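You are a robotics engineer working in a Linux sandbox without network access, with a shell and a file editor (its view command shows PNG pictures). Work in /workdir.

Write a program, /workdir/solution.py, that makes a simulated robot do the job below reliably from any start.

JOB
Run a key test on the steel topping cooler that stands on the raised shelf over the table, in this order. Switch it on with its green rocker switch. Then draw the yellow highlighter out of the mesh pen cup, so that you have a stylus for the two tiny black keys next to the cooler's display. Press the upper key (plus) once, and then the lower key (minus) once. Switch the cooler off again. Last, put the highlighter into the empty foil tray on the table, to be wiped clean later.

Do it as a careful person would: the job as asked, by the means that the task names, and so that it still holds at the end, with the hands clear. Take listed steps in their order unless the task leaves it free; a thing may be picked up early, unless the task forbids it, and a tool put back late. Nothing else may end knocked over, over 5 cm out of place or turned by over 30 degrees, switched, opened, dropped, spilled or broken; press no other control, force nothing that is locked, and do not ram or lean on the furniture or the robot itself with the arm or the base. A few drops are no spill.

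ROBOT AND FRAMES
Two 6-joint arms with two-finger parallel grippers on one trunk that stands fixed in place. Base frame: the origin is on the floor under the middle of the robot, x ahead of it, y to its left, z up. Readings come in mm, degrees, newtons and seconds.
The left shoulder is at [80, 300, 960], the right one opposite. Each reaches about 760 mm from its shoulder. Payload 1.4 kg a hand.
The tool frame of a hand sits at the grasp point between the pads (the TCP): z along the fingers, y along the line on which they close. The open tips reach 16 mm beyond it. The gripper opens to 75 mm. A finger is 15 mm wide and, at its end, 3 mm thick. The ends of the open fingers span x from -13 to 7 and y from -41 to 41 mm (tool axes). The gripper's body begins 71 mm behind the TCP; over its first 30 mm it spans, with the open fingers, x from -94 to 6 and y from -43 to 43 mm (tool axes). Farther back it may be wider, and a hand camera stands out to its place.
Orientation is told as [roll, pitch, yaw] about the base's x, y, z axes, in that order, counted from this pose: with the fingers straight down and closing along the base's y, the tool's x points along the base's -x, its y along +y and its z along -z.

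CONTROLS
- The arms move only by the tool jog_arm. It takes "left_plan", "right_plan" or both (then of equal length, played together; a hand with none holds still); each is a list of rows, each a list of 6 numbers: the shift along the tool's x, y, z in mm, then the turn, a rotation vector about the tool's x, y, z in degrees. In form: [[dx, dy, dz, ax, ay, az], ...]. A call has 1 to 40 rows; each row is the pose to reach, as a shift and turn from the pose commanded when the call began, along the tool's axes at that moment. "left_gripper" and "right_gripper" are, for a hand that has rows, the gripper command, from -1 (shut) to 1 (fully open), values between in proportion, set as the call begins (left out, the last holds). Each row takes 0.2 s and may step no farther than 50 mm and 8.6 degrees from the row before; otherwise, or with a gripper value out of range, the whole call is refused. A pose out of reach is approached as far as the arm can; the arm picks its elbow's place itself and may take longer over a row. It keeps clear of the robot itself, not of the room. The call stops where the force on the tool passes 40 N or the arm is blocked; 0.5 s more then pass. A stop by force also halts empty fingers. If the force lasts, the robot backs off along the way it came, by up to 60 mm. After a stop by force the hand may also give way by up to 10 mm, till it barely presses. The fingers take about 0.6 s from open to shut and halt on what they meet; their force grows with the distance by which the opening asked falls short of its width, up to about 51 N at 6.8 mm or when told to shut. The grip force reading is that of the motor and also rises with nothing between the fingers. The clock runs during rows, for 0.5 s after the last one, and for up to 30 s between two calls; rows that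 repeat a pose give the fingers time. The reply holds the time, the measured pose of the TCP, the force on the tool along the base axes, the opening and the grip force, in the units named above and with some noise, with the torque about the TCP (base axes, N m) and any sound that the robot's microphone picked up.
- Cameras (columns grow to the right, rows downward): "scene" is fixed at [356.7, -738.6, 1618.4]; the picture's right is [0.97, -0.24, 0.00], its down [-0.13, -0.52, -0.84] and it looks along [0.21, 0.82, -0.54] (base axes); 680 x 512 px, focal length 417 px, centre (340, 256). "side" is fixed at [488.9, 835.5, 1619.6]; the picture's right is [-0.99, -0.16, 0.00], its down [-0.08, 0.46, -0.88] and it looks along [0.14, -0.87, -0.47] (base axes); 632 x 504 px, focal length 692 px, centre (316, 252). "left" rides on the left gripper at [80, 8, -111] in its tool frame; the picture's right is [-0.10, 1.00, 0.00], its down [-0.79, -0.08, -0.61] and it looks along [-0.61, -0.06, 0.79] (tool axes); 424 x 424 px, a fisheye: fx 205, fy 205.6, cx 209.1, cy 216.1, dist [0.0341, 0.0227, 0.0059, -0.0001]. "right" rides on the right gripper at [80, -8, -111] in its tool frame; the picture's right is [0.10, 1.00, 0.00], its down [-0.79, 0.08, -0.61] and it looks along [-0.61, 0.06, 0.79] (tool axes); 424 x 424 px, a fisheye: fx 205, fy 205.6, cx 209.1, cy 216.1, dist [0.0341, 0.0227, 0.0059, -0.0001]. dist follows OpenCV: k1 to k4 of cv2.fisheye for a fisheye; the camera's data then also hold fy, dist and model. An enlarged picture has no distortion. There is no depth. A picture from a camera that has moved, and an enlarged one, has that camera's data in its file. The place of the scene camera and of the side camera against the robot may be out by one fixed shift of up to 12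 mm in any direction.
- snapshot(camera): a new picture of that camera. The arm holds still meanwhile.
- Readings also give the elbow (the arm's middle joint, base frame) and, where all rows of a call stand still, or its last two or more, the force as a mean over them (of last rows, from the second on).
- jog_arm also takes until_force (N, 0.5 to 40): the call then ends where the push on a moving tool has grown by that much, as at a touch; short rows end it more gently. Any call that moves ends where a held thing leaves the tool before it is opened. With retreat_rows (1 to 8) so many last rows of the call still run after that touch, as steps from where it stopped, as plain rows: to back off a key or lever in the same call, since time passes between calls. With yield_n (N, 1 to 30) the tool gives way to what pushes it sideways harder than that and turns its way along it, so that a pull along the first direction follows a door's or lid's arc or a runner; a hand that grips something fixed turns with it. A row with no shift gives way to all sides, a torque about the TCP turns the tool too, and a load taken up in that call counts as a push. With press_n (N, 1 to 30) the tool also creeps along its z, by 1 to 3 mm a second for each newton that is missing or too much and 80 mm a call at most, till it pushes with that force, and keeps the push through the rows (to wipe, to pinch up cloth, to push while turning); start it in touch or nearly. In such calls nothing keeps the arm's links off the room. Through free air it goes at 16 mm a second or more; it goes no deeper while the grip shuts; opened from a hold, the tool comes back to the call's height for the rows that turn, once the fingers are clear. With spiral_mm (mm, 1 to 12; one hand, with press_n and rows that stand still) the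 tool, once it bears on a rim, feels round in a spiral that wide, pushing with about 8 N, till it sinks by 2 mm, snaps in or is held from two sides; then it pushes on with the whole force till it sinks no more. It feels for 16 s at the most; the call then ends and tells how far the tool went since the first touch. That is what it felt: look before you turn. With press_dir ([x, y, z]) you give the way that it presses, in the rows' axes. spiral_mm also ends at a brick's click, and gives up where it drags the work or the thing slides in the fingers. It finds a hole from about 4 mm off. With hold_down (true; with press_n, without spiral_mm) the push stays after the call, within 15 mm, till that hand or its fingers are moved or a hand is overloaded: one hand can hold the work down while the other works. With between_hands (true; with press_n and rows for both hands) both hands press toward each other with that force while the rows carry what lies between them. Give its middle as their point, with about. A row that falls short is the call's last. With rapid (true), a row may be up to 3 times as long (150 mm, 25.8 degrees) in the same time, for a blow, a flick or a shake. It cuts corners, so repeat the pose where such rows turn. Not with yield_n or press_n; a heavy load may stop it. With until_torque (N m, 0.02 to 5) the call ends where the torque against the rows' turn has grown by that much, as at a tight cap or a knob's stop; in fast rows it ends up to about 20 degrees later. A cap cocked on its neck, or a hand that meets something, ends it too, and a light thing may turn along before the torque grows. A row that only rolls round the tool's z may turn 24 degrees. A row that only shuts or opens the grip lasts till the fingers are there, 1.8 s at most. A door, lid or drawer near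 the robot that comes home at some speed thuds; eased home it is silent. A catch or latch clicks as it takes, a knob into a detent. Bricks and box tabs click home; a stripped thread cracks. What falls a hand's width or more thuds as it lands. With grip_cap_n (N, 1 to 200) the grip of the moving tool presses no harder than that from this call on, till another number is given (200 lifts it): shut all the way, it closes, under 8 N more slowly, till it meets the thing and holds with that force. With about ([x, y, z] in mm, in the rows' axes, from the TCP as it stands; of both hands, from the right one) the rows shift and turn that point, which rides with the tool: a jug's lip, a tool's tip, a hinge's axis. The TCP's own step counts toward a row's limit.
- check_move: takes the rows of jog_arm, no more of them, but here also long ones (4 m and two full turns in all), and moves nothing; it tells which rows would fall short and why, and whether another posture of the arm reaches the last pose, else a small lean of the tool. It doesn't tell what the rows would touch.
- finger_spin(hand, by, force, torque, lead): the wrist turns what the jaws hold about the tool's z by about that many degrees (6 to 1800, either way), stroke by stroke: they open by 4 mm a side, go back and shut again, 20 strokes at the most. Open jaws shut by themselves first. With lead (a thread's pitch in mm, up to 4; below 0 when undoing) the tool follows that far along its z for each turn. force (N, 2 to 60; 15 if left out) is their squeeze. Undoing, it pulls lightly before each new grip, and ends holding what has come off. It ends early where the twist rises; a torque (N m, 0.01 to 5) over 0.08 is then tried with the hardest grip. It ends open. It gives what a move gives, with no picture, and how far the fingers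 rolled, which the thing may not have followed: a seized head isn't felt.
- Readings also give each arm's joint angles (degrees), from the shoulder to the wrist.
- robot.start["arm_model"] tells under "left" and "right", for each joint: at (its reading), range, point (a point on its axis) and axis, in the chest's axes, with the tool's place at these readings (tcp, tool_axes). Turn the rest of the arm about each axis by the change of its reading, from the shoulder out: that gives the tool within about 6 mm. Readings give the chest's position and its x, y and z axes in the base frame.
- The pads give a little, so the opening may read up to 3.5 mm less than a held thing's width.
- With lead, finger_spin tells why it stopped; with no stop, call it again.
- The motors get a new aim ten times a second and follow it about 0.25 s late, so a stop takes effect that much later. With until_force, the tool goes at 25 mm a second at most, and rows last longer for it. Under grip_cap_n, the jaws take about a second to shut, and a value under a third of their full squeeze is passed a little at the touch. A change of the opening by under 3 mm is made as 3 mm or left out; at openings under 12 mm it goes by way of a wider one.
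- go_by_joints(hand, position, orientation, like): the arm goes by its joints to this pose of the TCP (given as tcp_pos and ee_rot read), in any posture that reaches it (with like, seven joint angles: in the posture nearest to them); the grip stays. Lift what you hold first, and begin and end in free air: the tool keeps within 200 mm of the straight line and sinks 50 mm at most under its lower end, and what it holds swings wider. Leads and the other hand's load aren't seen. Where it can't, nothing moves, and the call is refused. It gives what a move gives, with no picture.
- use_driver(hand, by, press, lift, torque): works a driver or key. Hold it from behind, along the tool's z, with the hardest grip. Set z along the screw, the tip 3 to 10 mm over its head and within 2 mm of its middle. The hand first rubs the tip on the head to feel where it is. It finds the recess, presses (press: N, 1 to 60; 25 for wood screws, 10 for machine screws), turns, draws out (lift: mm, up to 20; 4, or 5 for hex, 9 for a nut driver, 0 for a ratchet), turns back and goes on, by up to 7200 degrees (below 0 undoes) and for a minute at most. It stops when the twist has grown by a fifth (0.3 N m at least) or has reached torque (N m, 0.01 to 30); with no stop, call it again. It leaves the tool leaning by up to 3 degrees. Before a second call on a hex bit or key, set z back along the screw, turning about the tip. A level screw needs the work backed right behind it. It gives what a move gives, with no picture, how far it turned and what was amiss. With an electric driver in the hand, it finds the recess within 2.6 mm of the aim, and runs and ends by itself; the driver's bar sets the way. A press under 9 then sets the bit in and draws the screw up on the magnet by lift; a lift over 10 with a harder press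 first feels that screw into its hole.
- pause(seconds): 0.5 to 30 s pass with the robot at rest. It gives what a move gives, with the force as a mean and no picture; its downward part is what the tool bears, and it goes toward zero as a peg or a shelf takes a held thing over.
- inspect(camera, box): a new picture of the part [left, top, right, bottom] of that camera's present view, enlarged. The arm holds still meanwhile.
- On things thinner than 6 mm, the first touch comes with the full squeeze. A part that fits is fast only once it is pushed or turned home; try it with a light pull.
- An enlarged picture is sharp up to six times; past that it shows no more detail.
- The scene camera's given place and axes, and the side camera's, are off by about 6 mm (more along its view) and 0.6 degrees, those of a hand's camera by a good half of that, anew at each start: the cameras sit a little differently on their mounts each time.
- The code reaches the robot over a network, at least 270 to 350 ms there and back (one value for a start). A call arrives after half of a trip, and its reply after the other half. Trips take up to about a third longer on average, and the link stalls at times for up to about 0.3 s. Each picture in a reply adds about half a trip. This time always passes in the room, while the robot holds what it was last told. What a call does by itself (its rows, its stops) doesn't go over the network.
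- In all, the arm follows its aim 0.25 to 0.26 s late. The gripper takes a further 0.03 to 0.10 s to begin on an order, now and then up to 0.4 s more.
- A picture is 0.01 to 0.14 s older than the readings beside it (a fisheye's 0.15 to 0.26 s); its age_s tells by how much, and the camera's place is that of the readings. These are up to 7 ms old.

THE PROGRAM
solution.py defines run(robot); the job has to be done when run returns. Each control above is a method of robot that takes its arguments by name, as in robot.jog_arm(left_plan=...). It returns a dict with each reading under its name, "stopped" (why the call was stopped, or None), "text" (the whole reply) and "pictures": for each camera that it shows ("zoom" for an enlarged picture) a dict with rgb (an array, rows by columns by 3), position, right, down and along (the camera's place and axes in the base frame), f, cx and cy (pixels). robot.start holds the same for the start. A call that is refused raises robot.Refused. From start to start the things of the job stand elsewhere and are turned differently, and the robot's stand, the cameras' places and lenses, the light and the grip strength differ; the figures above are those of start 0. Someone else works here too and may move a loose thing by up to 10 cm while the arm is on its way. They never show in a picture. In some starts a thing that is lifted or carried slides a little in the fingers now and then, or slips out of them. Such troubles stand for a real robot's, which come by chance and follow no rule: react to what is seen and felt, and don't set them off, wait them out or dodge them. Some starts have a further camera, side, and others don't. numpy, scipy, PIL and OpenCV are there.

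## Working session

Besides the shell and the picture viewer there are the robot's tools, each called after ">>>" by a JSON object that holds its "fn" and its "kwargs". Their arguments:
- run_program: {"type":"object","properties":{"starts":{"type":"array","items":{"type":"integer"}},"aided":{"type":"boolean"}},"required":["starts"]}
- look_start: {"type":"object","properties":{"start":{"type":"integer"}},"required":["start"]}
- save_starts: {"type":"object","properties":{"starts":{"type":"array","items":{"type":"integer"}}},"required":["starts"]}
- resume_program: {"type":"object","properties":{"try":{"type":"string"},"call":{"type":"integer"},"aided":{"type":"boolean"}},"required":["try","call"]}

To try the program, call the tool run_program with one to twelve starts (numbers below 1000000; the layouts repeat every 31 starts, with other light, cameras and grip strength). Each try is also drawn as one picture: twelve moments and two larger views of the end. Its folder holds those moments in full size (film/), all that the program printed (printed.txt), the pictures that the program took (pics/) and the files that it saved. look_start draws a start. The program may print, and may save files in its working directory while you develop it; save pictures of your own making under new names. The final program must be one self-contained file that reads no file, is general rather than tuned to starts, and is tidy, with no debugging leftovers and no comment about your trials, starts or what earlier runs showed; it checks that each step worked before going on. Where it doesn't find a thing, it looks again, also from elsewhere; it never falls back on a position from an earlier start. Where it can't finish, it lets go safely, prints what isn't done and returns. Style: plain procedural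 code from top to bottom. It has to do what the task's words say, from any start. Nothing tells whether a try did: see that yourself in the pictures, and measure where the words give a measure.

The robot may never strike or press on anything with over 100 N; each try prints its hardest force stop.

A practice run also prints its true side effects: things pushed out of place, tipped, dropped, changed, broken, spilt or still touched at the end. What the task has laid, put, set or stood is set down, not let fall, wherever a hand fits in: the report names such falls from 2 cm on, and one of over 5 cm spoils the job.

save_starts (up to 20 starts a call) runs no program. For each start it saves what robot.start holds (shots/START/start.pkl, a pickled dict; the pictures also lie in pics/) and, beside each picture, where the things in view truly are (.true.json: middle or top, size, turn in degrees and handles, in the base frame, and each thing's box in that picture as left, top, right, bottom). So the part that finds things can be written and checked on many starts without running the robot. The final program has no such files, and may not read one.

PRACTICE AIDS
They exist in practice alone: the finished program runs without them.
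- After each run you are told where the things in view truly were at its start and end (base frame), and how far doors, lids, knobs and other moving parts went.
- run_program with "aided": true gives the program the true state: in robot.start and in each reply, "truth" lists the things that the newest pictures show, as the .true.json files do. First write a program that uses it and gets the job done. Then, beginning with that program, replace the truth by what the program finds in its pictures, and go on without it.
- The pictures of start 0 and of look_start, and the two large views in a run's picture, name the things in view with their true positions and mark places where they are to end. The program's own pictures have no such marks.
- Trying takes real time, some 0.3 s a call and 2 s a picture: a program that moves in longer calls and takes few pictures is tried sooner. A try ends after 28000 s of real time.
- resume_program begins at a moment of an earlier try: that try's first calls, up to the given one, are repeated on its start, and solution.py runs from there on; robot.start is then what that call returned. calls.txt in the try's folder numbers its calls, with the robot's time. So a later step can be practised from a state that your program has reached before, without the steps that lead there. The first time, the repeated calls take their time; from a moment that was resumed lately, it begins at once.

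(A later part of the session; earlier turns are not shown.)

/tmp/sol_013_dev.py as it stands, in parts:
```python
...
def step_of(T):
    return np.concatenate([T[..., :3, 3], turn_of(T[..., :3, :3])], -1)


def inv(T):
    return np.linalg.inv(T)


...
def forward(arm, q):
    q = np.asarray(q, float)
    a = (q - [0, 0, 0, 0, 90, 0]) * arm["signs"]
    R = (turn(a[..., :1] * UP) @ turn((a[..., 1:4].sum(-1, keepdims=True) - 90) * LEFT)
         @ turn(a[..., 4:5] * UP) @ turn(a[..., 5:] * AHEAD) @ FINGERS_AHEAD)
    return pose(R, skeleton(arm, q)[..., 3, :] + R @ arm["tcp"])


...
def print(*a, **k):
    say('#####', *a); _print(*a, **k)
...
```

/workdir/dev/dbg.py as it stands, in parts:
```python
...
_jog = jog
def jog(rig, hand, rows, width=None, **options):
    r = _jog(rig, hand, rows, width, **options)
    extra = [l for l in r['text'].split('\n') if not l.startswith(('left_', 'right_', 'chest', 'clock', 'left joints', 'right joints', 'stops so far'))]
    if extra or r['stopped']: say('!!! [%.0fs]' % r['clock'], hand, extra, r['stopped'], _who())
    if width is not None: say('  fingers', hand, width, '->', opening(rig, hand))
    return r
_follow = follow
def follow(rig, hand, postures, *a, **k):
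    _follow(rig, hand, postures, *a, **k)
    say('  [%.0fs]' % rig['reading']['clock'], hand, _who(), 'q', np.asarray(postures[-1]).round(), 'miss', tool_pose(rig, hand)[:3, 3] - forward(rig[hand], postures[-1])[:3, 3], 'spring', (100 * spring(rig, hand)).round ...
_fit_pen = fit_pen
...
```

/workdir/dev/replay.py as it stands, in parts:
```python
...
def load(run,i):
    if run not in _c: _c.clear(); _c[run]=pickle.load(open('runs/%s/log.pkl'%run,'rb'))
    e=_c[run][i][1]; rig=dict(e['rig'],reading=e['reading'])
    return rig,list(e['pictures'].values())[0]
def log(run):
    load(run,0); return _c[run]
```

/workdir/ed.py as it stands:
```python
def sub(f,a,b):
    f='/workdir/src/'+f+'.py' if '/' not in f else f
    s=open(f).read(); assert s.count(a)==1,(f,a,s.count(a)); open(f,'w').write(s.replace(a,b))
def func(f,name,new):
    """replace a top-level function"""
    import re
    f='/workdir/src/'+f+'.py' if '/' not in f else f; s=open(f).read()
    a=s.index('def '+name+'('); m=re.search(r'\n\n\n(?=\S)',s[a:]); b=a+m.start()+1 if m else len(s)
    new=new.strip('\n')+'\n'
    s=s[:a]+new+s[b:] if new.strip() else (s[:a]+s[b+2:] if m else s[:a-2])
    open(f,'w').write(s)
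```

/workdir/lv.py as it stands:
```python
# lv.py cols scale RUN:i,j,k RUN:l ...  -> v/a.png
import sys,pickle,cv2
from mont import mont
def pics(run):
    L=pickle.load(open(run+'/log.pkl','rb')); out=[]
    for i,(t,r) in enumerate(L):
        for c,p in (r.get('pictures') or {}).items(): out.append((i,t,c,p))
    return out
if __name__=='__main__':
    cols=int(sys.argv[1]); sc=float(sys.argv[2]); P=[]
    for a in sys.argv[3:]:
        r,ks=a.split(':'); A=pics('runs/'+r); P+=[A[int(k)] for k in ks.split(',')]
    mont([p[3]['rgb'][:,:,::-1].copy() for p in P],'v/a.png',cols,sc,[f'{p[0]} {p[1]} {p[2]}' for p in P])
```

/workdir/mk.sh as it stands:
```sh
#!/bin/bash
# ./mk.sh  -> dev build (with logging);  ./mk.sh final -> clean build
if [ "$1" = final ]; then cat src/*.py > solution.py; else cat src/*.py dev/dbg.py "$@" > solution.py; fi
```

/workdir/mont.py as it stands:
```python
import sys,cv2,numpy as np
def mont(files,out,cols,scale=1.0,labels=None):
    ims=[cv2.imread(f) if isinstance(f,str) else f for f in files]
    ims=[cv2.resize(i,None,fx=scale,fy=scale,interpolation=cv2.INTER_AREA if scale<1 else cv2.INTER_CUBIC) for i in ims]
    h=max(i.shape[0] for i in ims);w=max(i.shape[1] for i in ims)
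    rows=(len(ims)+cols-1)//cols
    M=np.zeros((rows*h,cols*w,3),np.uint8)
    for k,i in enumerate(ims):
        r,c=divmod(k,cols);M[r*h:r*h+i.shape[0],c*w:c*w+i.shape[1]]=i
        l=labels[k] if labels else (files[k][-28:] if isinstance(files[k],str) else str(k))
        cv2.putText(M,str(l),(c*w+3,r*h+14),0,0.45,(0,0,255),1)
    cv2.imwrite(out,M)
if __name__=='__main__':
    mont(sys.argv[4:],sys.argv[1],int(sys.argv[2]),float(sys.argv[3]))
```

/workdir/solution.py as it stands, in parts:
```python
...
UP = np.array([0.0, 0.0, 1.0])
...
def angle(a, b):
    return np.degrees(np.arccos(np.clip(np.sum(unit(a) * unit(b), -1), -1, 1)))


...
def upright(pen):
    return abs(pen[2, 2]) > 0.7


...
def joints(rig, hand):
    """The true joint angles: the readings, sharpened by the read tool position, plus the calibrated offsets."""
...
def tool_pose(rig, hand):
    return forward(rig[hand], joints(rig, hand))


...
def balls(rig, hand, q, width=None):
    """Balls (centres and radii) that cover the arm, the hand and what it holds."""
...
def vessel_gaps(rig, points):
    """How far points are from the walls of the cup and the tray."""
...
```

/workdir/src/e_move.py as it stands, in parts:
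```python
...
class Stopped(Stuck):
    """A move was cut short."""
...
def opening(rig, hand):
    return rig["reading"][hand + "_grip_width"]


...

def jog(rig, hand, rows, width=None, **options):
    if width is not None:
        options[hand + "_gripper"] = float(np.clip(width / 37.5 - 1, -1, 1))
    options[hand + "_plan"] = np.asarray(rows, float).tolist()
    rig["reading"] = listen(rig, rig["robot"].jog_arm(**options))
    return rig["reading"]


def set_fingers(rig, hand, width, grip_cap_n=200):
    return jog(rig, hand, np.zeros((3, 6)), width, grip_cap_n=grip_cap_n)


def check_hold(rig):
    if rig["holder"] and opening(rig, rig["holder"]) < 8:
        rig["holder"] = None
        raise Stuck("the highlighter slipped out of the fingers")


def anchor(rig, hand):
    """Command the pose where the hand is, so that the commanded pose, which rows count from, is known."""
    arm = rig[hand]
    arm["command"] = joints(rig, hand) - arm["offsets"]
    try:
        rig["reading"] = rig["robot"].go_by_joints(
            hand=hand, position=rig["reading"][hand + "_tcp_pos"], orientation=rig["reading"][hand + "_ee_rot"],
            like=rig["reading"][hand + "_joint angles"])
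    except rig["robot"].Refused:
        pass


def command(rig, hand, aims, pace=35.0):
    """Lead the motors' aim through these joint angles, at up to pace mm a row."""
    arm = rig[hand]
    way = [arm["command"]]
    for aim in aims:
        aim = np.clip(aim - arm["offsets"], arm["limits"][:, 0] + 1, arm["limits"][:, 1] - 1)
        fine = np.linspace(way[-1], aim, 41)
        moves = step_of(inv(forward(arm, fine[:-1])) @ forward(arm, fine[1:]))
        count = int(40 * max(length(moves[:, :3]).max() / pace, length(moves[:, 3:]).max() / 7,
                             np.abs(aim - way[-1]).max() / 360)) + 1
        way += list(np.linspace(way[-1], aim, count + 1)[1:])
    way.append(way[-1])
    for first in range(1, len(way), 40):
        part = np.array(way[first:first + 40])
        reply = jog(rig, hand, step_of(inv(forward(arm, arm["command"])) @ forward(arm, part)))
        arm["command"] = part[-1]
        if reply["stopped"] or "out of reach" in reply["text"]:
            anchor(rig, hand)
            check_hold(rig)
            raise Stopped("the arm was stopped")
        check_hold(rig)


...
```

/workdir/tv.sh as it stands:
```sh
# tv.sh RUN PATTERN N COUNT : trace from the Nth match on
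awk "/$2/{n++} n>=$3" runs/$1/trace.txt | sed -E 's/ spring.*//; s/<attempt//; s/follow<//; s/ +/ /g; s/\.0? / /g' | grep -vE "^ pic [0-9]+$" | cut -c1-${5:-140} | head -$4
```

```bash
cd /workdir && grep -n "#####\|=====\|!!!\| grasp " runs/017_start1/trace.txt | sed -E 's/ +/ /g' | cut -c1-170
```

```text
1:===== get_ready
50:===== switch True
80:!!! [119s] right ['heard: click'] None command<press<switch
85:===== take_stylus
113:##### (test drop in glide<pick_up<take_stylus<attempt )
114:##### Setback: the highlighter slipped out of the fingers
147: grasp [30.9 0.6 38.2] slant -140.4 ends [-6.7 0.3 -7.3] [68.5 0.8 83.6] w 13.1 slid 2.4
148:===== press_key [ -4. -29.5 -39.3]
150:!!! [200s] right ['heard: thud, thud'] None set_fingers<follow<travel<press
153:##### (test drop in travel<press<press_key<attempt )
154:##### Setback: the highlighter slipped out of the fingers
179:!!! [229s] right ['stopped in row 8 (right hand): the force on the tool passed its limit at 40 N (the readings are from after the stop); the commanded pose is now the
180:##### Setback: the arm was stopped
215:!!! [266s] right ['stopped in row 1 (right hand): the force on the tool passed its limit at 54 N (the readings are from after the stop); the commanded pose is now the
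218:##### Setback: the fingers missed the highlighter
258: grasp [-25.1 -0.2 38.5] slant -44.0 ends [-66.1 -0.3 80.9] [15.9 -0.1 -4. ] w 23.1 slid 3.6
264: grasp [-24.2 -0.4 36.5] slant -44.2 ends [-65.3 -0.6 78.8] [16.9 -0.2 -5.8] w 23.1 slid 2.3
287: grasp [28.2 -0.3 42.3] slant -152.9 ends [ 1.2 -0.4 -10.2] [55.1 -0.2 94.8] w 13.0 slid 3.9
293: grasp [28.4 -0.5 43.8] slant -153.5 ends [ 2. -0.8 -9. ] [54.7 -0.2 96.6] w 13.0 slid 2.0
316: grasp [35.4 0.7 35.4] slant 47.3 ends [78.8 0.7 75.4] [-8. 0.6 -4.6] w 13.0 slid 3.6
320: grasp [33.9 0.7 35.7] slant 49.9 ends [79. 0.6 73.7] [-11.3 0.8 -2.3] w 13.0 slid 4.2
325: grasp [34.2 0.7 35.2] slant 49.3 ends [78.9 0.7 73.7] [-10.5 0.7 -3.3] w 13.0 slid 1.3
330: grasp [34.4 0.6 35.6] slant 49.0 ends [78.9 0.6 74.3] [-10.1 0.7 -3.2] w 13.0 slid 0.7
337: grasp [34.4 0.6 35.4] slant 48.9 ends [78.9 0.6 74.1] [-10.1 0.6 -3.4] w 13.0 slid 0.3
344: grasp [35. 0.6 35.6] slant 47.7 ends [78.7 0.7 75.2] [-8.6 0.6 -4.1] w 13.0 slid 1.7
349: grasp [35.1 0.6 34.7] slant 47.5 ends [78.6 0.6 74.5] [-8.4 0.6 -5.2] w 13.0 slid 1.1
356: grasp [35.9 0.6 36. ] slant 46.4 ends [78.6 0.7 76.7] [-6.8 0.5 -4.8] w 13.0 slid 2.3
361: grasp [35.1 0.6 33.6] slant 47.5 ends [78.6 0.6 73.5] [-8.4 0.6 -6.2] w 13.0 slid 3.3
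368: grasp [34.9 0.6 34.2] slant 47.7 ends [78.5 0.6 73.8] [-8.8 0.7 -5.5] w 13.0 slid 0.8
373: grasp [34.3 0.7 35. ] slant 48.8 ends [78.8 0.6 73.9] [-10.1 0.8 -3.8] w 13.0 slid 2.2
378: grasp [35.6 0.6 34.5] slant 46.6 ends [78.4 0.7 75.1] [-7.3 0.6 -6. ] w 13.0 slid 3.6
385: grasp [33.3 0.6 37.7] slant 51.5 ends [79.5 0.8 74.4] [-12.8 0.4 1. ] w 13.0 slid 9.0
390: grasp [35.8 0.6 35.3] slant 45.9 ends [78.2 0.7 76.4] [-6.6 0.5 -5.7] w 13.0 slid 9.3
397: grasp [35.5 0.6 38.6] slant 47.4 ends [78.9 0.9 78.5] [-8. 0.3 -1.3] w 13.0 slid 4.8
404: grasp [33.3 0.6 40. ] slant 51.7 ends [79.6 0.8 76.6] [-13. 0.4 3.4] w 13.0 slid 7.1
409: grasp [34.3 0.7 39. ] slant 48.8 ends [78.7 1. 77.8] [-10.1 0.4 0.2] w 13.0 slid 4.4
416: grasp [33.8 0.6 39.2] slant 50.7 ends [79.5 0.8 76.5] [-11.9 0.3 1.8] w 13.0 slid 2.5
421: grasp [33.5 0.7 37.3] slant 50.3 ends [78.9 1. 75. ] [-11.9 0.3 -0.3] w 13.0 slid 2.2
428: grasp [33.8 0.6 38. ] slant 49.9 ends [78.9 0.9 76. ] [-11.3 0.3 -0. ] w 13.0 slid 1.1
435: grasp [33.8 0.5 36.6] slant 49.3 ends [78.6 0.8 75.1] [-10.9 0.3 -1.9] w 13.0 slid 1.9
439:##### Setback: the key didn't click
443: grasp [31.2 0.5 40.1] slant 55.1 ends [79.6 0.4 73.9] [-17.2 0.6 6.3] w 13.0 slid 10.4
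448: grasp [32.9 -0.1 37.8] slant 51.4 ends [79. 0.3 74.6] [-13.2 -0.5 1. ] w 13.0 slid 6.8
455: grasp [33.1 -0.2 37.3] slant 51.3 ends [79.2 0.2 74.2] [-12.9 -0.5 0.5] w 13.0 slid 0.7
462: grasp [33.3 -0.2 36.6] slant 50.7 ends [78.9 0.2 74. ] [-12.3 -0.6 -0.7] w 13.0 slid 1.4
473: grasp [33.9 -0.2 36.9] slant 50.2 ends [79.2 0.2 74.7] [-11.4 -0.6 -0.9] w 13.0 slid 1.0
487:!!! [531s] right ['heard: click'] None command<press<press_key
492:===== press_key [ -4. -29.5 -58.3]
496: grasp [31.2 0.5 40.2] slant 55.1 ends [79.6 0.4 73.9] [-17.2 0.6 6.5] w 13.0 slid 9.5
501: grasp [32.1 0.6 44.7] slant 53.4 ends [79.5 0.5 79.9] [-15.3 0.6 9.6] w 13.0 slid 6.2
512: grasp [33.4 -0.3 37. ] slant 50.7 ends [79. 0.2 74.4] [-12.3 -0.7 -0.4] w 13.0 slid 10.7
519: grasp [33.5 -0.2 37.1] slant 50.5 ends [79. 0.2 74.7] [-12. -0.7 -0.5] w 13.0 slid 0.3
526: grasp [33.8 -0.3 36.1] slant 49.9 ends [78.9 0.2 74.1] [-11.4 -0.7 -1.9] w 13.0 slid 1.6
533: grasp [34.2 -0.3 36.1] slant 49.3 ends [79. 0.2 74.5] [-10.5 -0.9 -2.4] w 13.0 slid 1.1
540: grasp [33.8 -0.2 36.5] slant 50.1 ends [79.1 0.3 74.3] [-11.5 -0.7 -1.3] w 13.0 slid 1.5
547: grasp [34.1 -0.3 36.1] slant 49.6 ends [79. 0.2 74.4] [-10.8 -0.8 -2.2] w 13.0 slid 1.1
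554: grasp [34.1 -0.2 36.1] slant 49.5 ends [79. 0.2 74.4] [-10.8 -0.7 -2.2] w 13.0 slid 0.1
561: grasp [34.1 -0.3 36. ] slant 49.6 ends [79. 0.2 74.2] [-10.8 -0.8 -2.3] w 13.0 slid 0.2
568: grasp [34.2 -0.3 36.1] slant 49.4 ends [79.1 0.2 74.5] [-10.6 -0.7 -2.3] w 13.0 slid 0.3
575: grasp [34. -0.2 36.1] slant 50.0 ends [79.2 0.2 74. ] [-11.2 -0.7 -1.8] w 13.0 slid 0.8
582: grasp [34. -0.3 36. ] slant 49.8 ends [79.1 0.2 74. ] [-11.1 -0.8 -2.1] w 13.0 slid 0.4
589: grasp [33.8 -0.3 36.2] slant 50.1 ends [79.1 0.2 74. ] [-11.5 -0.8 -1.6] w 13.0 slid 0.6
597:##### Setback: the key didn't click
601: grasp [30.9 0.4 40.1] slant 55.9 ends [79.8 0.4 73.2] [-17.9 0.5 7. ] w 13.0 slid 11.0
606: grasp [30.2 0.5 40.9] slant 57.1 ends [79.7 0.3 73. ] [-19.4 0.7 8.9] w 13.0 slid 2.5
613: grasp [30.6 0.4 40.6] slant 56.4 ends [79.7 0.2 73.3] [-18.6 0.6 8. ] w 13.0 slid 1.3
620: grasp [31.5 0.3 40.7] slant 54.5 ends [79.5 0.3 75. ] [-16.5 0.3 6.4] w 13.0 slid 2.7
627: grasp [32. 0.1 39.1] slant 53.4 ends [79.4 0.3 74.2] [-15.4 -0.1 3.9] w 13.0 slid 2.9
634: grasp [31.6 0.2 39.6] slant 54.2 ends [79.4 0.2 74.1] [-16.2 0.1 5.1] w 13.0 slid 1.5
641: grasp [32.9 -0.2 37.1] slant 51.3 ends [79. 0.2 74. ] [-13.1 -0.6 0.2] w 13.0 slid 5.9
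651:!!! [680s] right ['heard: click'] None command<press<press_key
656:===== switch False
660: grasp [31.3 0.5 40. ] slant 55.1 ends [79.7 0.4 73.8] [-17.1 0.6 6.2] w 13.0 slid 7.4
665: grasp [30.2 0.5 41.2] slant 57.2 ends [79.8 0.3 73.1] [-19.4 0.8 9.2] w 13.0 slid 3.8
676: grasp [30. 0.5 41.2] slant 57.5 ends [79.8 0.3 72.9] [-19.7 0.7 9.5] w 13.0 slid 0.5
683: grasp [29.7 0.5 41.2] slant 58.5 ends [80.1 0.3 72. ] [-20.6 0.8 10.4] w 13.0 slid 1.3
690: grasp [29.8 0.5 41.5] slant 58.4 ends [80. 0.3 72.4] [-20.5 0.6 10.5] w 13.0 slid 0.4
697: grasp [33.3 0.4 44. ] slant 51.3 ends [79.4 0.6 80.9] [-12.7 0.2 7.2] w 13.0 slid 9.4
704: grasp [33. -0.1 37. ] slant 51.1 ends [78.9 0.3 74. ] [-12.9 -0.4 -0.1] w 13.0 slid 7.4
711: grasp [33.6 -0.1 37. ] slant 50.2 ends [79. 0.3 74.7] [-11.7 -0.5 -0.8] w 13.0 slid 1.5
716: grasp [33.4 -0. 36.9] slant 50.5 ends [78.9 0.4 74.5] [-12.1 -0.4 -0.6] w 13.0 slid 0.5
723: grasp [34. -0.1 37. ] slant 49.4 ends [78.8 0.3 75.3] [-10.8 -0.6 -1.4] w 13.0 slid 1.6
730: grasp [33.1 -0. 37.5] slant 51.3 ends [79.1 0.4 74.4] [-13. -0.4 0.6] w 13.0 slid 3.0
735: grasp [33.6 -0.1 37.2] slant 50.3 ends [79. 0.4 74.9] [-11.8 -0.6 -0.5] w 13.0 slid 1.6
740: grasp [33.5 -0.1 36.8] slant 50.3 ends [79. 0.4 74.5] [-11.9 -0.6 -0.8] w 13.0 slid 0.4
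747: grasp [33.5 -0.1 36.6] slant 50.5 ends [79. 0.4 74.1] [-12. -0.6 -1. ] w 13.0 slid 0.4
754: grasp [33.7 -0.2 36.6] slant 50.3 ends [79.1 0.3 74.3] [-11.7 -0.7 -1.1] w 13.0 slid 0.4
761: grasp [33.7 -0.2 36.4] slant 50.2 ends [79. 0.3 74.2] [-11.6 -0.6 -1.3] w 13.0 slid 0.2
768:##### Setback: the rocker didn't flip
772: grasp [30.5 0.6 41.1] slant 57.1 ends [80. 0.4 73.2] [-19.1 0.7 9.1] w 13.0 slid 13.0
777: grasp [29.9 0.5 41.6] slant 58.0 ends [79.9 0.3 72.9] [-20.1 0.7 10.3] w 13.0 slid 1.6
784: grasp [29.1 0.6 42.1] slant 60.0 ends [80.2 0.3 71.6] [-22. 0.9 12.6] w 13.0 slid 3.0
791: grasp [29.1 0.7 42.5] slant 60.2 ends [80.3 0.4 71.8] [-22.1 1. 13.2] w 13.0 slid 0.6
798: grasp [32.4 -0.1 38.3] slant 52.5 ends [79.2 0.3 74.2] [-14.4 -0.5 2.4] w 13.0 slid 13.6
805: grasp [33.5 -0.2 37.3] slant 50.3 ends [78.9 0.3 75. ] [-11.9 -0.7 -0.4] w 13.0 slid 3.8
812: grasp [33.5 -0.2 36.8] slant 50.4 ends [79. 0.3 74.4] [-12. -0.7 -0.8] w 13.0 slid 0.6
819: grasp [34. -0.3 36.7] slant 49.3 ends [78.8 0.3 75.1] [-10.7 -0.9 -1.8] w 13.0 slid 1.6
826: grasp [34. -0.2 36.2] slant 49.5 ends [78.8 0.3 74.6] [-10.9 -0.7 -2.1] w 13.0 slid 0.5
833: grasp [33.8 -0.2 36.4] slant 49.9 ends [79. 0.3 74.4] [-11.3 -0.7 -1.6] w 13.0 slid 0.7
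840: grasp [33.7 -0.1 36.6] slant 50.2 ends [79. 0.4 74.4] [-11.6 -0.6 -1.2] w 13.0 slid 0.5
845: grasp [33.9 -0.2 36.2] slant 49.8 ends [78.9 0.3 74.3] [-11.2 -0.8 -1.9] w 13.0 slid 0.9
852: grasp [33.7 -0.1 36.5] slant 50.2 ends [79. 0.3 74.3] [-11.6 -0.6 -1.3] w 13.0 slid 0.8
857: grasp [33.6 -0.2 36.5] slant 50.4 ends [79.1 0.3 74.1] [-11.8 -0.7 -1.1] w 13.0 slid 0.3
864: grasp [33.7 -0.2 36.4] slant 50.2 ends [79. 0.3 74.2] [-11.6 -0.7 -1.4] w 13.0 slid 0.3
871: grasp [33.3 -0.1 37. ] slant 51.1 ends [79.3 0.3 74. ] [-12.6 -0.6 -0. ] w 13.0 slid 1.7
878: grasp [33.6 -0.2 36.5] slant 50.5 ends [79.1 0.3 74. ] [-12. -0.7 -1. ] w 13.0 slid 1.2
883:##### Setback: the rocker didn't flip
887: grasp [31.1 0.5 40.9] slant 55.7 ends [79.8 0.5 74.2] [-17.7 0.6 7.7] w 13.0 slid 10.7
892: grasp [32.2 0.7 46.9] slant 53.5 ends [79.7 0.5 82. ] [-15.2 0.9 11.8] w 13.0 slid 8.2
901: grasp [32.3 -0. 38.4] slant 52.4 ends [79.1 0.3 74.4] [-14.4 -0.4 2.4] w 13.0 slid 9.7
908: grasp [30.8 0.3 40.6] slant 56.0 ends [79.7 0.3 73.6] [-18.2 0.4 7.6] w 13.0 slid 6.5
915: grasp [32.6 -0.1 37.8] slant 52.2 ends [79.2 0.3 74. ] [-14. -0.5 1.7] w 13.0 slid 7.4
922: grasp [33.7 -0.3 36.6] slant 50.2 ends [79. 0.3 74.3] [-11.7 -0.8 -1.2] w 13.0 slid 3.7
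929: grasp [33.4 -0.2 36.8] slant 50.6 ends [78.9 0.3 74.3] [-12.2 -0.7 -0.6] w 13.0 slid 0.8
941:!!! [928s] right ['heard: click'] None command<press<switch
947:===== put_in_tray
959: grasp [32.9 0.5 36.7] slant 52.0 ends [79.4 0.5 73.1] [-13.6 0.4 0.4] w 13.0 slid 2.1
971:===== clear_hands
```

```bash
cd /workdir && sed -n '316,372p' runs/017_start1/trace.txt | grep -v "fit_pen\| grasp" | sed -E 's/ spring.*//; s/<attempt//; s/follow<//; s/ +/ /g; s/\.0? / /g' | cut -c1-130; python - <<'E'
import re,glob,numpy as np
for f in sorted(glob.glob('runs/01[345]_*/trace.txt')):
    t=open(f).read()
    if '===== press_key' not in t: continue
    s=t.split('===== press_key')[1]
    m=re.search(r'slant (\S+) ends (\[.*?\]) (\[.*?\]) w (\S+)',s)
    n=[len(re.findall('glide<press',x))-1 for x in t.split('=====') if 'press<' in x]
    if m: print(f[5:16],round((float(m[1])+90)%180-90),m[4],n,end=' | ')
E
```

```text
 [385s] right travel<press<press_key q [ 10 19 88 -25 165 85.] miss [-1.2 1.1 8.2]
 pic 99 right sight_pen<view_pen<measure_grasp
 pic 100
 [389s] right glide<press<press_key q [ 7 23 85 -30 161 82.] miss [-2.2 3.2 12.4]
 pic 101 right sight_pen<view_pen<measure_grasp
 pic 102
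 [392s] right glide<press<press_key q [ 6 24 88 -39 161 76.] miss [-1.7 0.9 8.5]
 pic 103 right sight_pen<view_pen<measure_grasp
 pic 104
 stroke miss [13.5 0.8 -8.7] force before 0 reading [-4.7 -6 -1.3] q3 87
 pic 105
 [399s] right glide<press<press_key q [ 6 26 90 -51 160 66.] miss [-1.5 0.8 8.8]
 pic 106 right sight_pen<view_pen<measure_grasp
 pic 107
 stroke miss [11.9 4 -8.2] force before 0 reading [-3.6 -3.6 -1 ] q3 89
 pic 108
 [407s] right glide<press<press_key q [ 6 28 90 -62 158 57.] miss [-2.1 -0.7 9 ]
 pic 109 right sight_pen<view_pen<measure_grasp
 pic 110
 [410s] right glide<press<press_key q [ 7 30 89 -67 159 51.] miss [-3.1 -1.5 7.8]
 pic 111 right sight_pen<view_pen<measure_grasp
 pic 112
 stroke miss [14.2 3.5 -6.2] force before 0 reading [-2.8 -2.7 -1.3] q3 89
 pic 113
 [416s] right glide<press<press_key q [ 6 31 89 -73 156 44.] miss [-1.2 -1.2 11.1]
 pic 114 right sight_pen<view_pen<measure_grasp
 pic 115
 [420s] right glide<press<press_key q [ 7 33 90 -77 156 43.] miss [-2.2 -1.2 8.3]
 pic 116 right sight_pen<view_pen<measure_grasp
 pic 117
 stroke miss [14 4.9 -6.6] force before 0 reading [-1.9 -1.6 0 ] q3 88
 pic 118
 [427s] right glide<press<press_key q [ 6 34 88 -82 154 36.] miss [-2.1 -2.3 9.6]
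 pic 119 right sight_pen<view_pen<measure_grasp
 pic 120
 [429s] right glide<press<press_key q [ 6 35 87 -84 154 32.] miss [-2 -1.3 9.1]
 pic 121 right sight_pen<view_pen<measure_grasp
013_start42 26 13.0 [7, 2, 1, 1] | 013_start45 20 13.3 [1, 1, 1, 1] | 013_start52 21 13.0 [1, 1, 1, 1] | 013_start54 45 13.3 [1, 2, 1, 1] | 013_start56 23 13.0 [1, 1, 1, 1] | 013_start90 40 13.2 [1, 2, 1, 3] | 014_start41 39 13.0 [1, 1, 3, 1] | 014_start43 23 13.0 [1, 1, 1, 1] | 014_start46 40 13.3 [1, 1, 1, 1] | 014_start47 20 13.1 [1, 1, 1, 1] | 014_start64 55 13.0 [3, 2, 1, 1] | 014_start65 26 12.9 [1, 1, 1, 1] | 014_start67 42 13.1 [1, 1, 1, 1] | 014_start68 26 12.9 [1, 2, 1, 4] | 014_start69 21 13.0 [1, 1, 1, 1] | 014_start70 44 13.0 [1, 1, 1, 1] | 015_start44 37 13.0 [1, 1, 1, 1] | 015_start48 31 12.9 [1, 1, 1, 1] | 015_start49 37 12.9 [1, 1, 1, 1] | 015_start50 43 13.0 [1, 4, 1, 1] | 015_start51 50 12.9 [1, 1, 2, 1] | 015_start55 21 12.9 [1, 2, 1, 1] | 015_start57 32 13.1 [1, 1, 1, 1] | 015_start60 36 13.0 [1, 1, 1, 2] | 015_start61 20 13.1 [3, 1, 2, 1] | 015_start62 40 13.1 [2, 1, 1, 1] | 
```

```bash
cd /workdir && grep -n " right .*spring\|!!!" runs/017_start1/trace.txt | sed -n '14,62p' | sed -E 's/<attempt//; s/follow<//; s/ +/ /g; s/\.0? / /g; s/ q \[[^]]*\]//' | cut -c1-130; grep -n "go_by_joints" runs/017_start1/calls.txt | cut -c1-250
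```

```text
86: [127s] right travel<withdraw<clear_hands miss [ 0.2 -1.2 0.8] spring [ 65 -54 48 83 23 -23]
92: [134s] right travel<aim_camera<pick_up miss [ 0.9 -0.6 -0.3] spring [-13 -12 26 1 30 52]
94: [138s] right travel<aim_camera<pick_up miss [ 0.8 -2.1 0.1] spring [ 5 -56 40 -32 -3 -29]
98: [142s] right travel<pick_up<take_stylus miss [1.2 1.8 1.3] spring [ 13 -61 72 -63 19 30]
100: [146s] right glide<close_on_pen<pick_up miss [-0 1.4 -0.2] spring [ 15 -36 36 -43 47 40]
103: [149s] right glide<close_on_pen<pick_up miss [-0.3 2.1 0.7] spring [-44 32 58 -95 -27 -74]
106: [152s] right glide<close_on_pen<pick_up miss [-0.4 -0.1 0.4] spring [-40 39 44 -73 -56 -62]
110: [157s] right glide<pick_up<take_stylus miss [-1.6 1.7 -3.6] spring [ -3 -39 -73 28 22 13]
115: [163s] right travel<withdraw<back_off miss [0.1 0.4 2 ] spring [-12 -39 64 -61 -59 -37]
122: [170s] right travel<aim_camera<pick_up miss [ 0.4 -2 1.6] spring [-17 36 -26 45 15 52]
124: [174s] right travel<aim_camera<pick_up miss [ 0.6 0.7 -1.4] spring [-33 -38 21 -35 -39 -36]
129: [176s] right travel<pick_up<take_stylus miss [ 1.9 -0.6 -0.9] spring [-35 -96 86 -58 17 15]
131: [180s] right glide<close_on_pen<pick_up miss [-1.5 0.8 0.1] spring [-35 -33 32 -56 -62 -68]
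134: [183s] right glide<close_on_pen<pick_up miss [-0.9 -0.4 -1 ] spring [ -8 56 -89 -8 -27 -63]
137: [186s] right glide<close_on_pen<pick_up miss [-2.5 0.7 -2.4] spring [ 3 55 4 -43 6 -7]
140: [188s] right glide<close_on_pen<pick_up miss [ 0.1 -1 1.8] spring [ 18 61 -46 -49 -18 -48]
144: [194s] right glide<pick_up<take_stylus miss [ 0.9 0.7 -1.8] spring [ -1 48 -83 64 -7 -23]
149: [198s] right travel<press<press_key miss [ 0.3 -0.4 2.1] spring [ 17 -71 -6 -75 21 17]
150:!!! [200s] right ['heard: thud, thud'] None set_fingers<travel<press
155: [203s] right travel<withdraw<back_off miss [-0.1 0.5 1.7] spring [ 11 -55 58 -54 32 40]
162: [210s] right travel<aim_camera<pick_up miss [-2.5 -0.2 -0.8] spring [ -8 60 -49 13 31 42]
164: [214s] right travel<aim_camera<pick_up miss [1.4 0.6 1.2] spring [-32 -43 55 -23 -37 -69]
171: [218s] right travel<pick_up<take_stylus miss [-0.1 -1 1.4] spring [-37 -34 67 -43 -21 1]
173: [223s] right glide<close_on_pen<pick_up miss [-0.9 0.9 1 ] spring [ -46 3 74 -103 -46 -65]
176: [226s] right glide<close_on_pen<pick_up miss [ 0.5 -0.2 -1 ] spring [-29 9 -30 -64 -13 -33]
179:!!! [229s] right ['stopped in row 8 (right hand): the force on the tool passed its limit at 40 N (the readings are from after 
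181: [233s] right glide<back_off miss [-0.8 -1.1 -1 ] spring [-13 -31 -35 18 -38 -24]
182: [236s] right travel<withdraw<back_off miss [-1.1 0.6 1.9] spring [ 13 2 -26 16 21 14]
189: [242s] right travel<aim_camera<pick_up miss [-2.4 1.1 -2.8] spring [ -32 101 -170 97 25 28]
191: [245s] right travel<aim_camera<pick_up miss [-3.8 0.7 -4.7] spring [-20 -25 1 25 -29 -25]
198: [249s] right travel<pick_up<take_stylus miss [ 1.2 -0.9 1.7] spring [ -3 -13 39 -41 44 42]
200: [254s] right glide<close_on_pen<pick_up miss [ 0.1 0.9 -0.3] spring [-27 -5 13 -27 -34 -57]
203: [257s] right glide<close_on_pen<pick_up miss [ 1.2 -1.1 -0.5] spring [ 7 2 -58 -39 4 -36]
206: [260s] right glide<close_on_pen<pick_up miss [-1.3 -1.1 7.5] spring [ 35 233 -42 -223 19 54]
209: [262s] right glide<close_on_pen<pick_up miss [ 2.1 -1.5 9.5] spring [ 41 282 168 -364 -48 60]
212: [264s] right glide<close_on_pen<pick_up miss [ 0.4 -0.9 7.1] spring [ 35 340 133 -250 -80 53]
215:!!! [266s] right ['stopped in row 1 (right hand): the force on the tool passed its limit at 54 N (the readings are from after 
219: [270s] right glide<back_off miss [ 3.5 -3.6 16.1] spring [ -18 200 105 -98 -132 -18]
220: [273s] right travel<withdraw<back_off miss [0.6 5 4.7] spring [-236 135 132 -78 -309 141]
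221: [276s] right travel<aim_camera<viewpoints miss [-0.7 -1.5 9.2] spring [114 162 201 -96 64 36]
228: [282s] right travel<aim_camera<pick_up miss [0.2 0 8.1] spring [ -48 185 184 -149 -115 -24]
230: [285s] right travel<aim_camera<pick_up miss [ 1.4 -1.2 11.1] spring [ -35 120 250 -168 -131 -56]
237: [289s] right travel<pick_up<take_stylus miss [ 0.9 -1.4 9.8] spring [ -37 165 208 -152 -81 52]
239: [295s] right glide<close_on_pen<pick_up miss [ 1.4 -3.2 7.8] spring [ -43 232 161 -148 -164 -15]
242: [298s] right glide<close_on_pen<pick_up miss [-1.1 -2.3 6.8] spring [ 5 359 67 -248 -126 57]
245: [301s] right glide<close_on_pen<pick_up miss [-0.9 -3.8 7.9] spring [ 53 387 66 -260 -48 83]
248: [303s] right glide<close_on_pen<pick_up miss [-0.4 -1.9 7.8] spring [ 45 399 148 -233 -122 66]
251: [306s] right glide<close_on_pen<pick_up miss [-1.2 -1.5 8 ] spring [ 60 421 144 -261 -108 70]
255: [312s] right glide<pick_up<take_stylus miss [0.3 3 7.7] spring [-12 174 93 -72 -97 40]
1:1 0.9 s go_by_joints
2:2 1.9 s go_by_joints
139:139 230.3 s go_by_joints
```

```bash
cd /workdir
python - <<'E'
from ed import *
func('e_move','jog','''
def jog(rig, hand, rows, width=None, **options):
    """Play rows. False if they were cut short, in which case the hand is anchored where it stands."""
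    if width is not None:
        options[hand + "_gripper"] = float(np.clip(width / 37.5 - 1, -1, 1))
    options[hand + "_plan"] = np.asarray(rows, float).tolist()
    rig["reading"] = listen(rig, rig["robot"].jog_arm(**options))
    if rig["reading"]["stopped"] or "out of reach" in rig["reading"]["text"]:
        anchor(rig, hand)
        return False
    return True
''')
func('e_move','set_fingers','''
def set_fingers(rig, hand, width, grip_cap_n=200):
    for _ in range(2):
        if jog(rig, hand, np.zeros((3, 6)), width, grip_cap_n=grip_cap_n):
            return
''')
sub('e_move','''        reply = jog(rig, hand, step_of(inv(forward(arm, arm["command"])) @ forward(arm, part)))
        arm["command"] = part[-1]
        if reply["stopped"] or "out of reach" in reply["text"]:
            anchor(rig, hand)
            check_hold(rig)
            raise Stopped("the arm was stopped")
        check_hold(rig)
''','''        if not jog(rig, hand, step_of(inv(forward(arm, arm["command"])) @ forward(arm, part))):
            check_hold(rig)
            raise Stopped("the arm was stopped")
        arm["command"] = part[-1]
        check_hold(rig)
''')
# move anchor above jog
import re
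s=open('src/e_move.py').read()
a=s.index('def anchor('); b=s.index('def command(')
anchor=s[a:b]; s=s[:a]+s[b:]
s=s.replace('def jog(',anchor+'def jog(',1); open('src/e_move.py','w').write(s)
sub('/workdir/dev/dbg.py','''    r = _jog(rig, hand, rows, width, **options)
''','''    ok = _jog(rig, hand, rows, width, **options); r = LAST['r']
''')
sub('/workdir/dev/dbg.py','''opening(rig, hand))
    return r
_follow''','''opening(rig, hand))
    return ok
_listen = listen; LAST = {}
def listen(rig, reply):
    LAST['r'] = reply; return _listen(rig, reply)
_follow''')
E
grep -n "#####\|=====\|!!!" runs/017_start2/trace.txt | cut -c1-140 | head -20; grep -n "#####\|=====\|!!!" runs/017_start12/trace.txt | cut -c1-140 | head -12
```

```text
1:===== get_ready
48:===== switch True
79:##### (test drop in glide<pick_up<take_stylus<switch )
80:##### Setback: the highlighter slipped out of the fingers
113:##### Setback: the highlighter has moved
211:!!! [266s] left ['heard: click'] None command<press<switch
217:===== take_stylus
218:===== press_key [ -4.  -29.5 -39.3]
244:!!! [295s] left ['heard: click'] None command<press<press_key
249:===== press_key [ -4.  -29.5 -58.3]
276:!!! [324s] left ['heard: click'] None command<press<press_key
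281:===== switch False
308:!!! [355s] left ['heard: click'] None command<press<switch
314:===== put_in_tray
318:!!! [368s] left ['heard: thud, thud'] None set_fingers<follow<travel<hand_over
320:!!! [369s] left ['heard: thud'] None set_fingers<follow<travel<hand_over
322:##### (test drop in travel<hand_over<put_in_tray<attempt )
323:##### Setback: the highlighter slipped out of the fingers
343:##### Setback: the highlighter isn't where it was
363:##### Setback: the highlighter isn't where it was
1:===== get_ready
48:===== switch True
78:!!! [124s] left ['heard: click'] None command<press<switch
83:===== take_stylus
114:##### (test drop in glide<pick_up<take_stylus<attempt )
115:##### Setback: the highlighter slipped out of the fingers
210:===== press_key [ -4.  -29.5 -39.3]
212:!!! [290s] left ['heard: thud, thud'] None set_fingers<follow<travel<press
215:##### (test drop in travel<press<press_key<attempt )
216:##### Setback: the highlighter slipped out of the fingers
233:##### Setback: no grasp reaches the highlighter
250:##### Setback: no grasp reaches the highlighter
```

```bash
cd /workdir && sed -n '115,150p' runs/017_start12/trace.txt | sed -E 's/ spring.*//; s/<attempt//; s/follow<//; s/ +/ /g; s/\.0? / /g' | cut -c1-130; sed -n '80,113p' runs/017_start2/trace.txt | grep "pic\|fit_pen" | sed -E 's/ spring.*//; s/<attempt//; s/follow<//; s/ +/ /g; s/\.0? / /g' | cut -c1-100
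```

```text
##### Setback: the highlighter slipped out of the fingers
 [173s] left travel<withdraw<back_off q [ -0 -35 118 17 90 0.] miss [-2.4 -0 3 ]
 pic 48 scene find_pen<take_stylus
 pic 49 scene find_pen<take_stylus
 fit_pen 1 [ 3 -1.5 0.1 0.2 -5 0.3] 15.7 0.89 [591.6 -32.6 913.2] tilt 12
 fit_pen 1 [ 0.6 0.7 -1 -4.9 3.2 -0.8] 12.1 0.99 [635.4 25.9 878.3] tilt 63
 fit_pen 1 [-0.4 -1.4 0.9 -7.9 -3.5 -0.5] 18.5 0.90 [602.1 -16.5 903.9] tilt 27
 fingers left 75 -> 74.9
 [180s] left travel<aim_camera<pick_up q [ 19 41 50 46 67 -22.] miss [ 0.1 -0.9 -2.1]
 pic 50 left sight_pen<pick_up<take_stylus
 [185s] left travel<aim_camera<pick_up q [ 34 43 46 48 113 23.] miss [0.1 0.8 1.4]
 pic 51 left sight_pen<pick_up<take_stylus
 fit_pen 2 [-22.3 -1.9 -0.2 -1.5 -7.3 -9.5] 62.9 0.68 [568.6 -26.8 920.3] tilt 10
 fit_pen 2 [ 3.5 22.3 -5.1 -25 4 9.5] 32.3 0.84 [588.1 -35.5 912.6] tilt 10
 fit_pen 2 [ -6.4 44.1 -61.2 -1.7 -13.9 -0.2] 177.7 0.11 [592.2 -57.6 943.1] tilt 88
 [189s] left travel<pick_up<take_stylus q [33 33 67 9 93 1.] miss [ 2.3 -0.5 -6.1]
 fingers left 42 -> 42.0
 [194s] left glide<close_on_pen<pick_up q [ 34 23 105 -18 94 1.] miss [ 0.1 0.9 -2.1]
 pic 52 left sight_pen<view_pen<close_on_pen<pick_up
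 fit_pen 3 [-2.3 1 3.3 -0.2 -0.1 1.5] 30.6 0.84 [586.5 -37.2 915.9] tilt 10
 [198s] left glide<close_on_pen<pick_up q [ 35 28 98 -17 96 2.] miss [ 0.7 0.3 -2.9]
 pic 53 left sight_pen<view_pen<close_on_pen<pick_up
 fit_pen 3 [-0.1 -0.9 -0.2 0.4 -0.1 2.5] 28.9 0.85 [587.2 -37.8 915.6] tilt 10
 [201s] left glide<close_on_pen<pick_up q [ 35 36 88 -14 99 2.] miss [ 1.1 0.9 -1.2]
 pic 54 left sight_pen<view_pen<close_on_pen<pick_up
 fit_pen 3 [-8 -2.9 0.6 0.1 0.4 -0.5] 57.1 0.81 [586.5 -46.2 915.6] tilt 10
 [203s] left glide<close_on_pen<pick_up q [ 36 37 87 -13 99 3.] miss [ 1.2 0.6 -1.2]
 pic 55 left sight_pen<view_pen<close_on_pen<pick_up
 fit_pen 3 [-6 -0.9 -1 0.3 -0.2 -0.5] 86.2 0.74 [584.5 -51.9 914.3] tilt 11
 [205s] left glide<close_on_pen<pick_up q [ 36 37 86 -12 99 3.] miss [-0 0.2 -0.6]
 pic 56 left sight_pen<view_pen<close_on_pen<pick_up
 fit_pen 3 [-4.6 0.1 -1 -0.1 -0.1 -0.3] 124.5 0.50 [582.1 -55.9 913.4] tilt 10
 fingers left 0 -> 23.4
 [212s] left glide<pick_up<take_stylus q [36 36 62 12 99 3.] miss [-1.2 0.3 -1.7]
 pic 57 left sight_pen<view_pen<measure_grasp
 fit_pen 1 [ -0 -11.1 4.1 -5.5 -0.3 0 ] 9.1 0.95 [ 600.1 -62.1 1025.3] tilt 5
 pic 32 scene find_pen<take_stylus<switch
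 pic 33 scene find_pen<take_stylus<switch
 fit_pen 1 [ 2.1 -2.4 0.7 4.7 0.6 0.4] 12.7 1.00 [588 -91.5 914 ] tilt 18
 fit_pen 1 [-2.3 0.3 -0.4 -1 1.7 -0.5] 12.3 0.99 [ 629.4 -156.6 878.1] tilt 67
 fit_pen 1 [ -0.7 2.9 -0.7 -19.2 0.7 -1.2] 12 1.00 [ 594 -104.7 905.1] tilt 16
 [131s] right travel<aim_camera<pick_up q [ 32 28 66 47 121 32.] miss [-0.7 4.1 0.1]
 pic 34 right sight_pen<pick_up<take_stylus<switch
 [135s] right travel<aim_camera<pick_up q [ 11 26 70 45 60 -31.] miss [ 1.2 -1.3 -1.9]
 pic 35 right sight_pen<pick_up<take_stylus<switch
 fit_pen 2 [-6.1 0.6 0.1 0.1 -1.8 25.3] 96.7 0.53 [ 581.8 -103.9 915.9] tilt 15
 fit_pen 2 [ 0.9 18.4 -2.9 -19.4 0.4 2.4] 17.3 0.99 [586.7 -96.6 912.2] tilt 16
 fit_pen 2 [-14.5 29.8 -17.4 -0.7 -17.6 -0 ] 154.3 0.18 [625.6 -96.9 928.8] tilt 89
 [138s] right travel<pick_up<take_stylus q [ 12 33 61 33 46 -27.] miss [-2.7 -2.1 0.2]
 [143s] right glide<close_on_pen<pick_up q [ 6 25 92 15 41 -33.] miss [-0 0.8 -2.2]
 pic 36 right sight_pen<view_pen<close_on_pen<pick_up
 fit_pen 3 [ 0.7 1.1 0.9 -0.1 0.1 0.3] 18.1 0.99 [585.7 -97 913.3] tilt 15
 [145s] right glide<close_on_pen<pick_up q [ 8 28 90 12 42 -31.] miss [-0.5 -2.2 -0.3]
 pic 37 right sight_pen<view_pen<close_on_pen<pick_up
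 fit_pen 3 [ 2 -1.3 -0.5 0.1 -0.1 0 ] 21.6 0.99 [584.5 -95.1 912.5] tilt 16
 [148s] right glide<close_on_pen<pick_up q [ 11 33 87 8 45 -28.] miss [-0.3 0 -0.4]
 pic 38 right sight_pen<view_pen<close_on_pen<pick_up
 fit_pen 3 [-6.8 -1.3 -0.3 -0.3 0.9 0 ] 45 0.76 [591.1 -97.2 911.7] tilt 15
 [151s] right glide<close_on_pen<pick_up q [ 11 33 86 8 45 -29.] miss [ 2.1 -0.6 1.5]
 pic 39 right sight_pen<view_pen<close_on_pen<pick_up
 fit_pen 3 [-6.5 0.7 -1.3 0.1 -0 -0.5] 74.2 0.47 [ 596.4 -101.1 910.6] tilt 15
 [153s] right glide<close_on_pen<pick_up q [ 10 34 85 8 45 -29.] miss [-0.6 0.6 -1 ]
 pic 40 right sight_pen<view_pen<close_on_pen<pick_up
 fit_pen 3 [-2.1 0.1 -0.6 0 -0 -0.3] 85.6 0.44 [ 598.2 -102.3 910.1] tilt 15
```

```bash
cd /workdir && python lv.py 4 0.7 017_start12:50,53,54,56 017_start2:34,37,38,40
```

```text
(no output)
```

View /workdir/v/a.png

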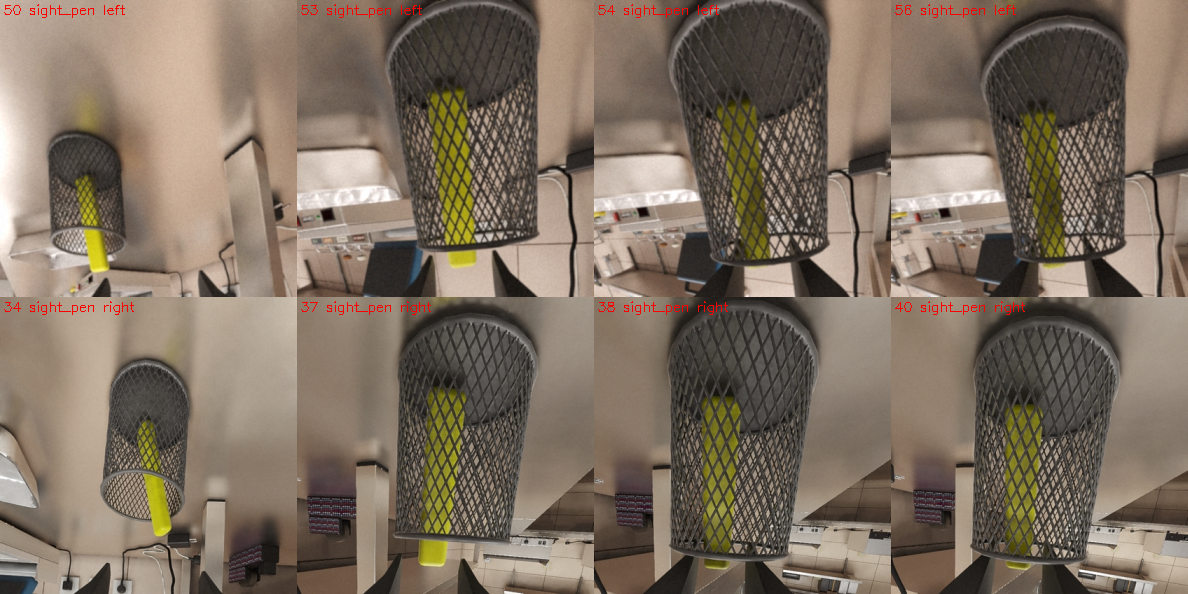

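```bash
cd /workdir && ./mk.sh && cat dev/replay.py && cat > t44.py <<'E'
from dev.replay import *
import solution as S, glob
for f in sorted(glob.glob('runs/01[457]_*/log.pkl')):
    run=f.split('/')[1]; L=log(run)
    tr=open('runs/'+run+'/trace.txt').read().splitlines()
    idx=[int(l.split()[1]) for l in tr if l.startswith('  pic') and 'close_on_pen<pick_up' in l]
    firsts=[i for i in idx if i-1 not in idx]
    for i in firsts:
        j=i
        while j+1 in idx: j+=1
        rig,p=load(run,j); hand=list(L[j][1]['pictures'])[0]
        if not upright(rig['pen']): continue
        c,r=balls(rig,hand,joints(rig,hand)); g=vessel_gaps(dict(rig,tray=None),c)-r
        T=tool_pose(rig,hand)
        print(run[:3],run[9:],hand[0],'n',j-i+1,'gap %.1f ball %d'%(g.min(),(g.argmin()-16)%13),'pitch %.0f'%(angle(T[:3,2],UP)-90),'z %.0f'%(T[2,3]-850),end=' | ')
E
python t44.py
```

```text
import sys,pickle; sys.path.insert(0,'.'); sys.path.insert(0,'dev')
from solution import *
np.set_printoptions(suppress=True,linewidth=200,precision=1)
_c={}
def load(run,i):
    if run not in _c: _c.clear(); _c[run]=pickle.load(open('runs/%s/log.pkl'%run,'rb'))
    e=_c[run][i][1]; rig=dict(e['rig'],reading=e['reading'])
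    return rig,list(e['pictures'].values())[0]
def log(run):
    load(run,0); return _c[run]
014 41 l n 5 gap 2.3 ball 1 pitch 33 z 108 | 014 43 r n 3 gap -0.5 ball 1 pitch 37 z 108 | 014 46 l n 4 gap -0.7 ball 1 pitch 32 z 107 | 014 47 l n 3 gap -0.4 ball 1 pitch 48 z 107 | 014 64 l n 5 gap 6.3 ball 1 pitch 22 z 115 | 014 65 l n 3 gap 0.5 ball 1 pitch 43 z 107 | 014 67 l n 4 gap 2.1 ball 1 pitch 32 z 109 | 014 68 l n 3 gap 0.1 ball 1 pitch 42 z 105 | 014 69 l n 5 gap 4.2 ball 1 pitch 48 z 108 | 014 70 l n 3 gap 0.8 ball 1 pitch 27 z 109 | 015 44 l n 4 gap 0.9 ball 1 pitch 32 z 108 | 015 48 l n 3 gap 0.7 ball 1 pitch 37 z 107 | 015 49 l n 4 gap 1.0 ball 1 pitch 32 z 109 | 015 50 l n 4 gap 1.3 ball 1 pitch 27 z 110 | 015 51 l n 3 gap 2.1 ball 1 pitch 22 z 111 | 015 55 l n 5 gap -1.8 ball 1 pitch 47 z 106 | 015 57 l n 3 gap -0.5 ball 1 pitch 38 z 107 | 015 60 l n 5 gap 0.1 ball 1 pitch 32 z 106 | 015 61 l n 4 gap -0.2 ball 1 pitch 48 z 104 | 015 62 l n 3 gap 4.4 ball 1 pitch 32 z 112 | 017 1 r n 3 gap -0.3 ball 1 pitch 47 z 107 | 017 1 r n 4 gap 11.0 ball 0 pitch 50 z 108 | 017 12 l n 4 gap 1.2 ball 1 pitch 37 z 109 | 017 12 l n 5 gap 0.5 ball 1 pitch 21 z 107 | 017 16 l n 3 gap 0.7 ball 1 pitch 48 z 108 | 017 2 l n 4 gap 0.8 ball 1 pitch 21 z 109 | 017 2 r n 5 gap -0.6 ball 1 pitch 25 z 103 | 017 2 r n 5 gap -6.6 ball 1 pitch 21 z 101 | 017 53 l n 3 gap -0.7 ball 1 pitch 47 z 107 | 017 58 l n 3 gap 1.0 ball 1 pitch 47 z 109 | 
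```

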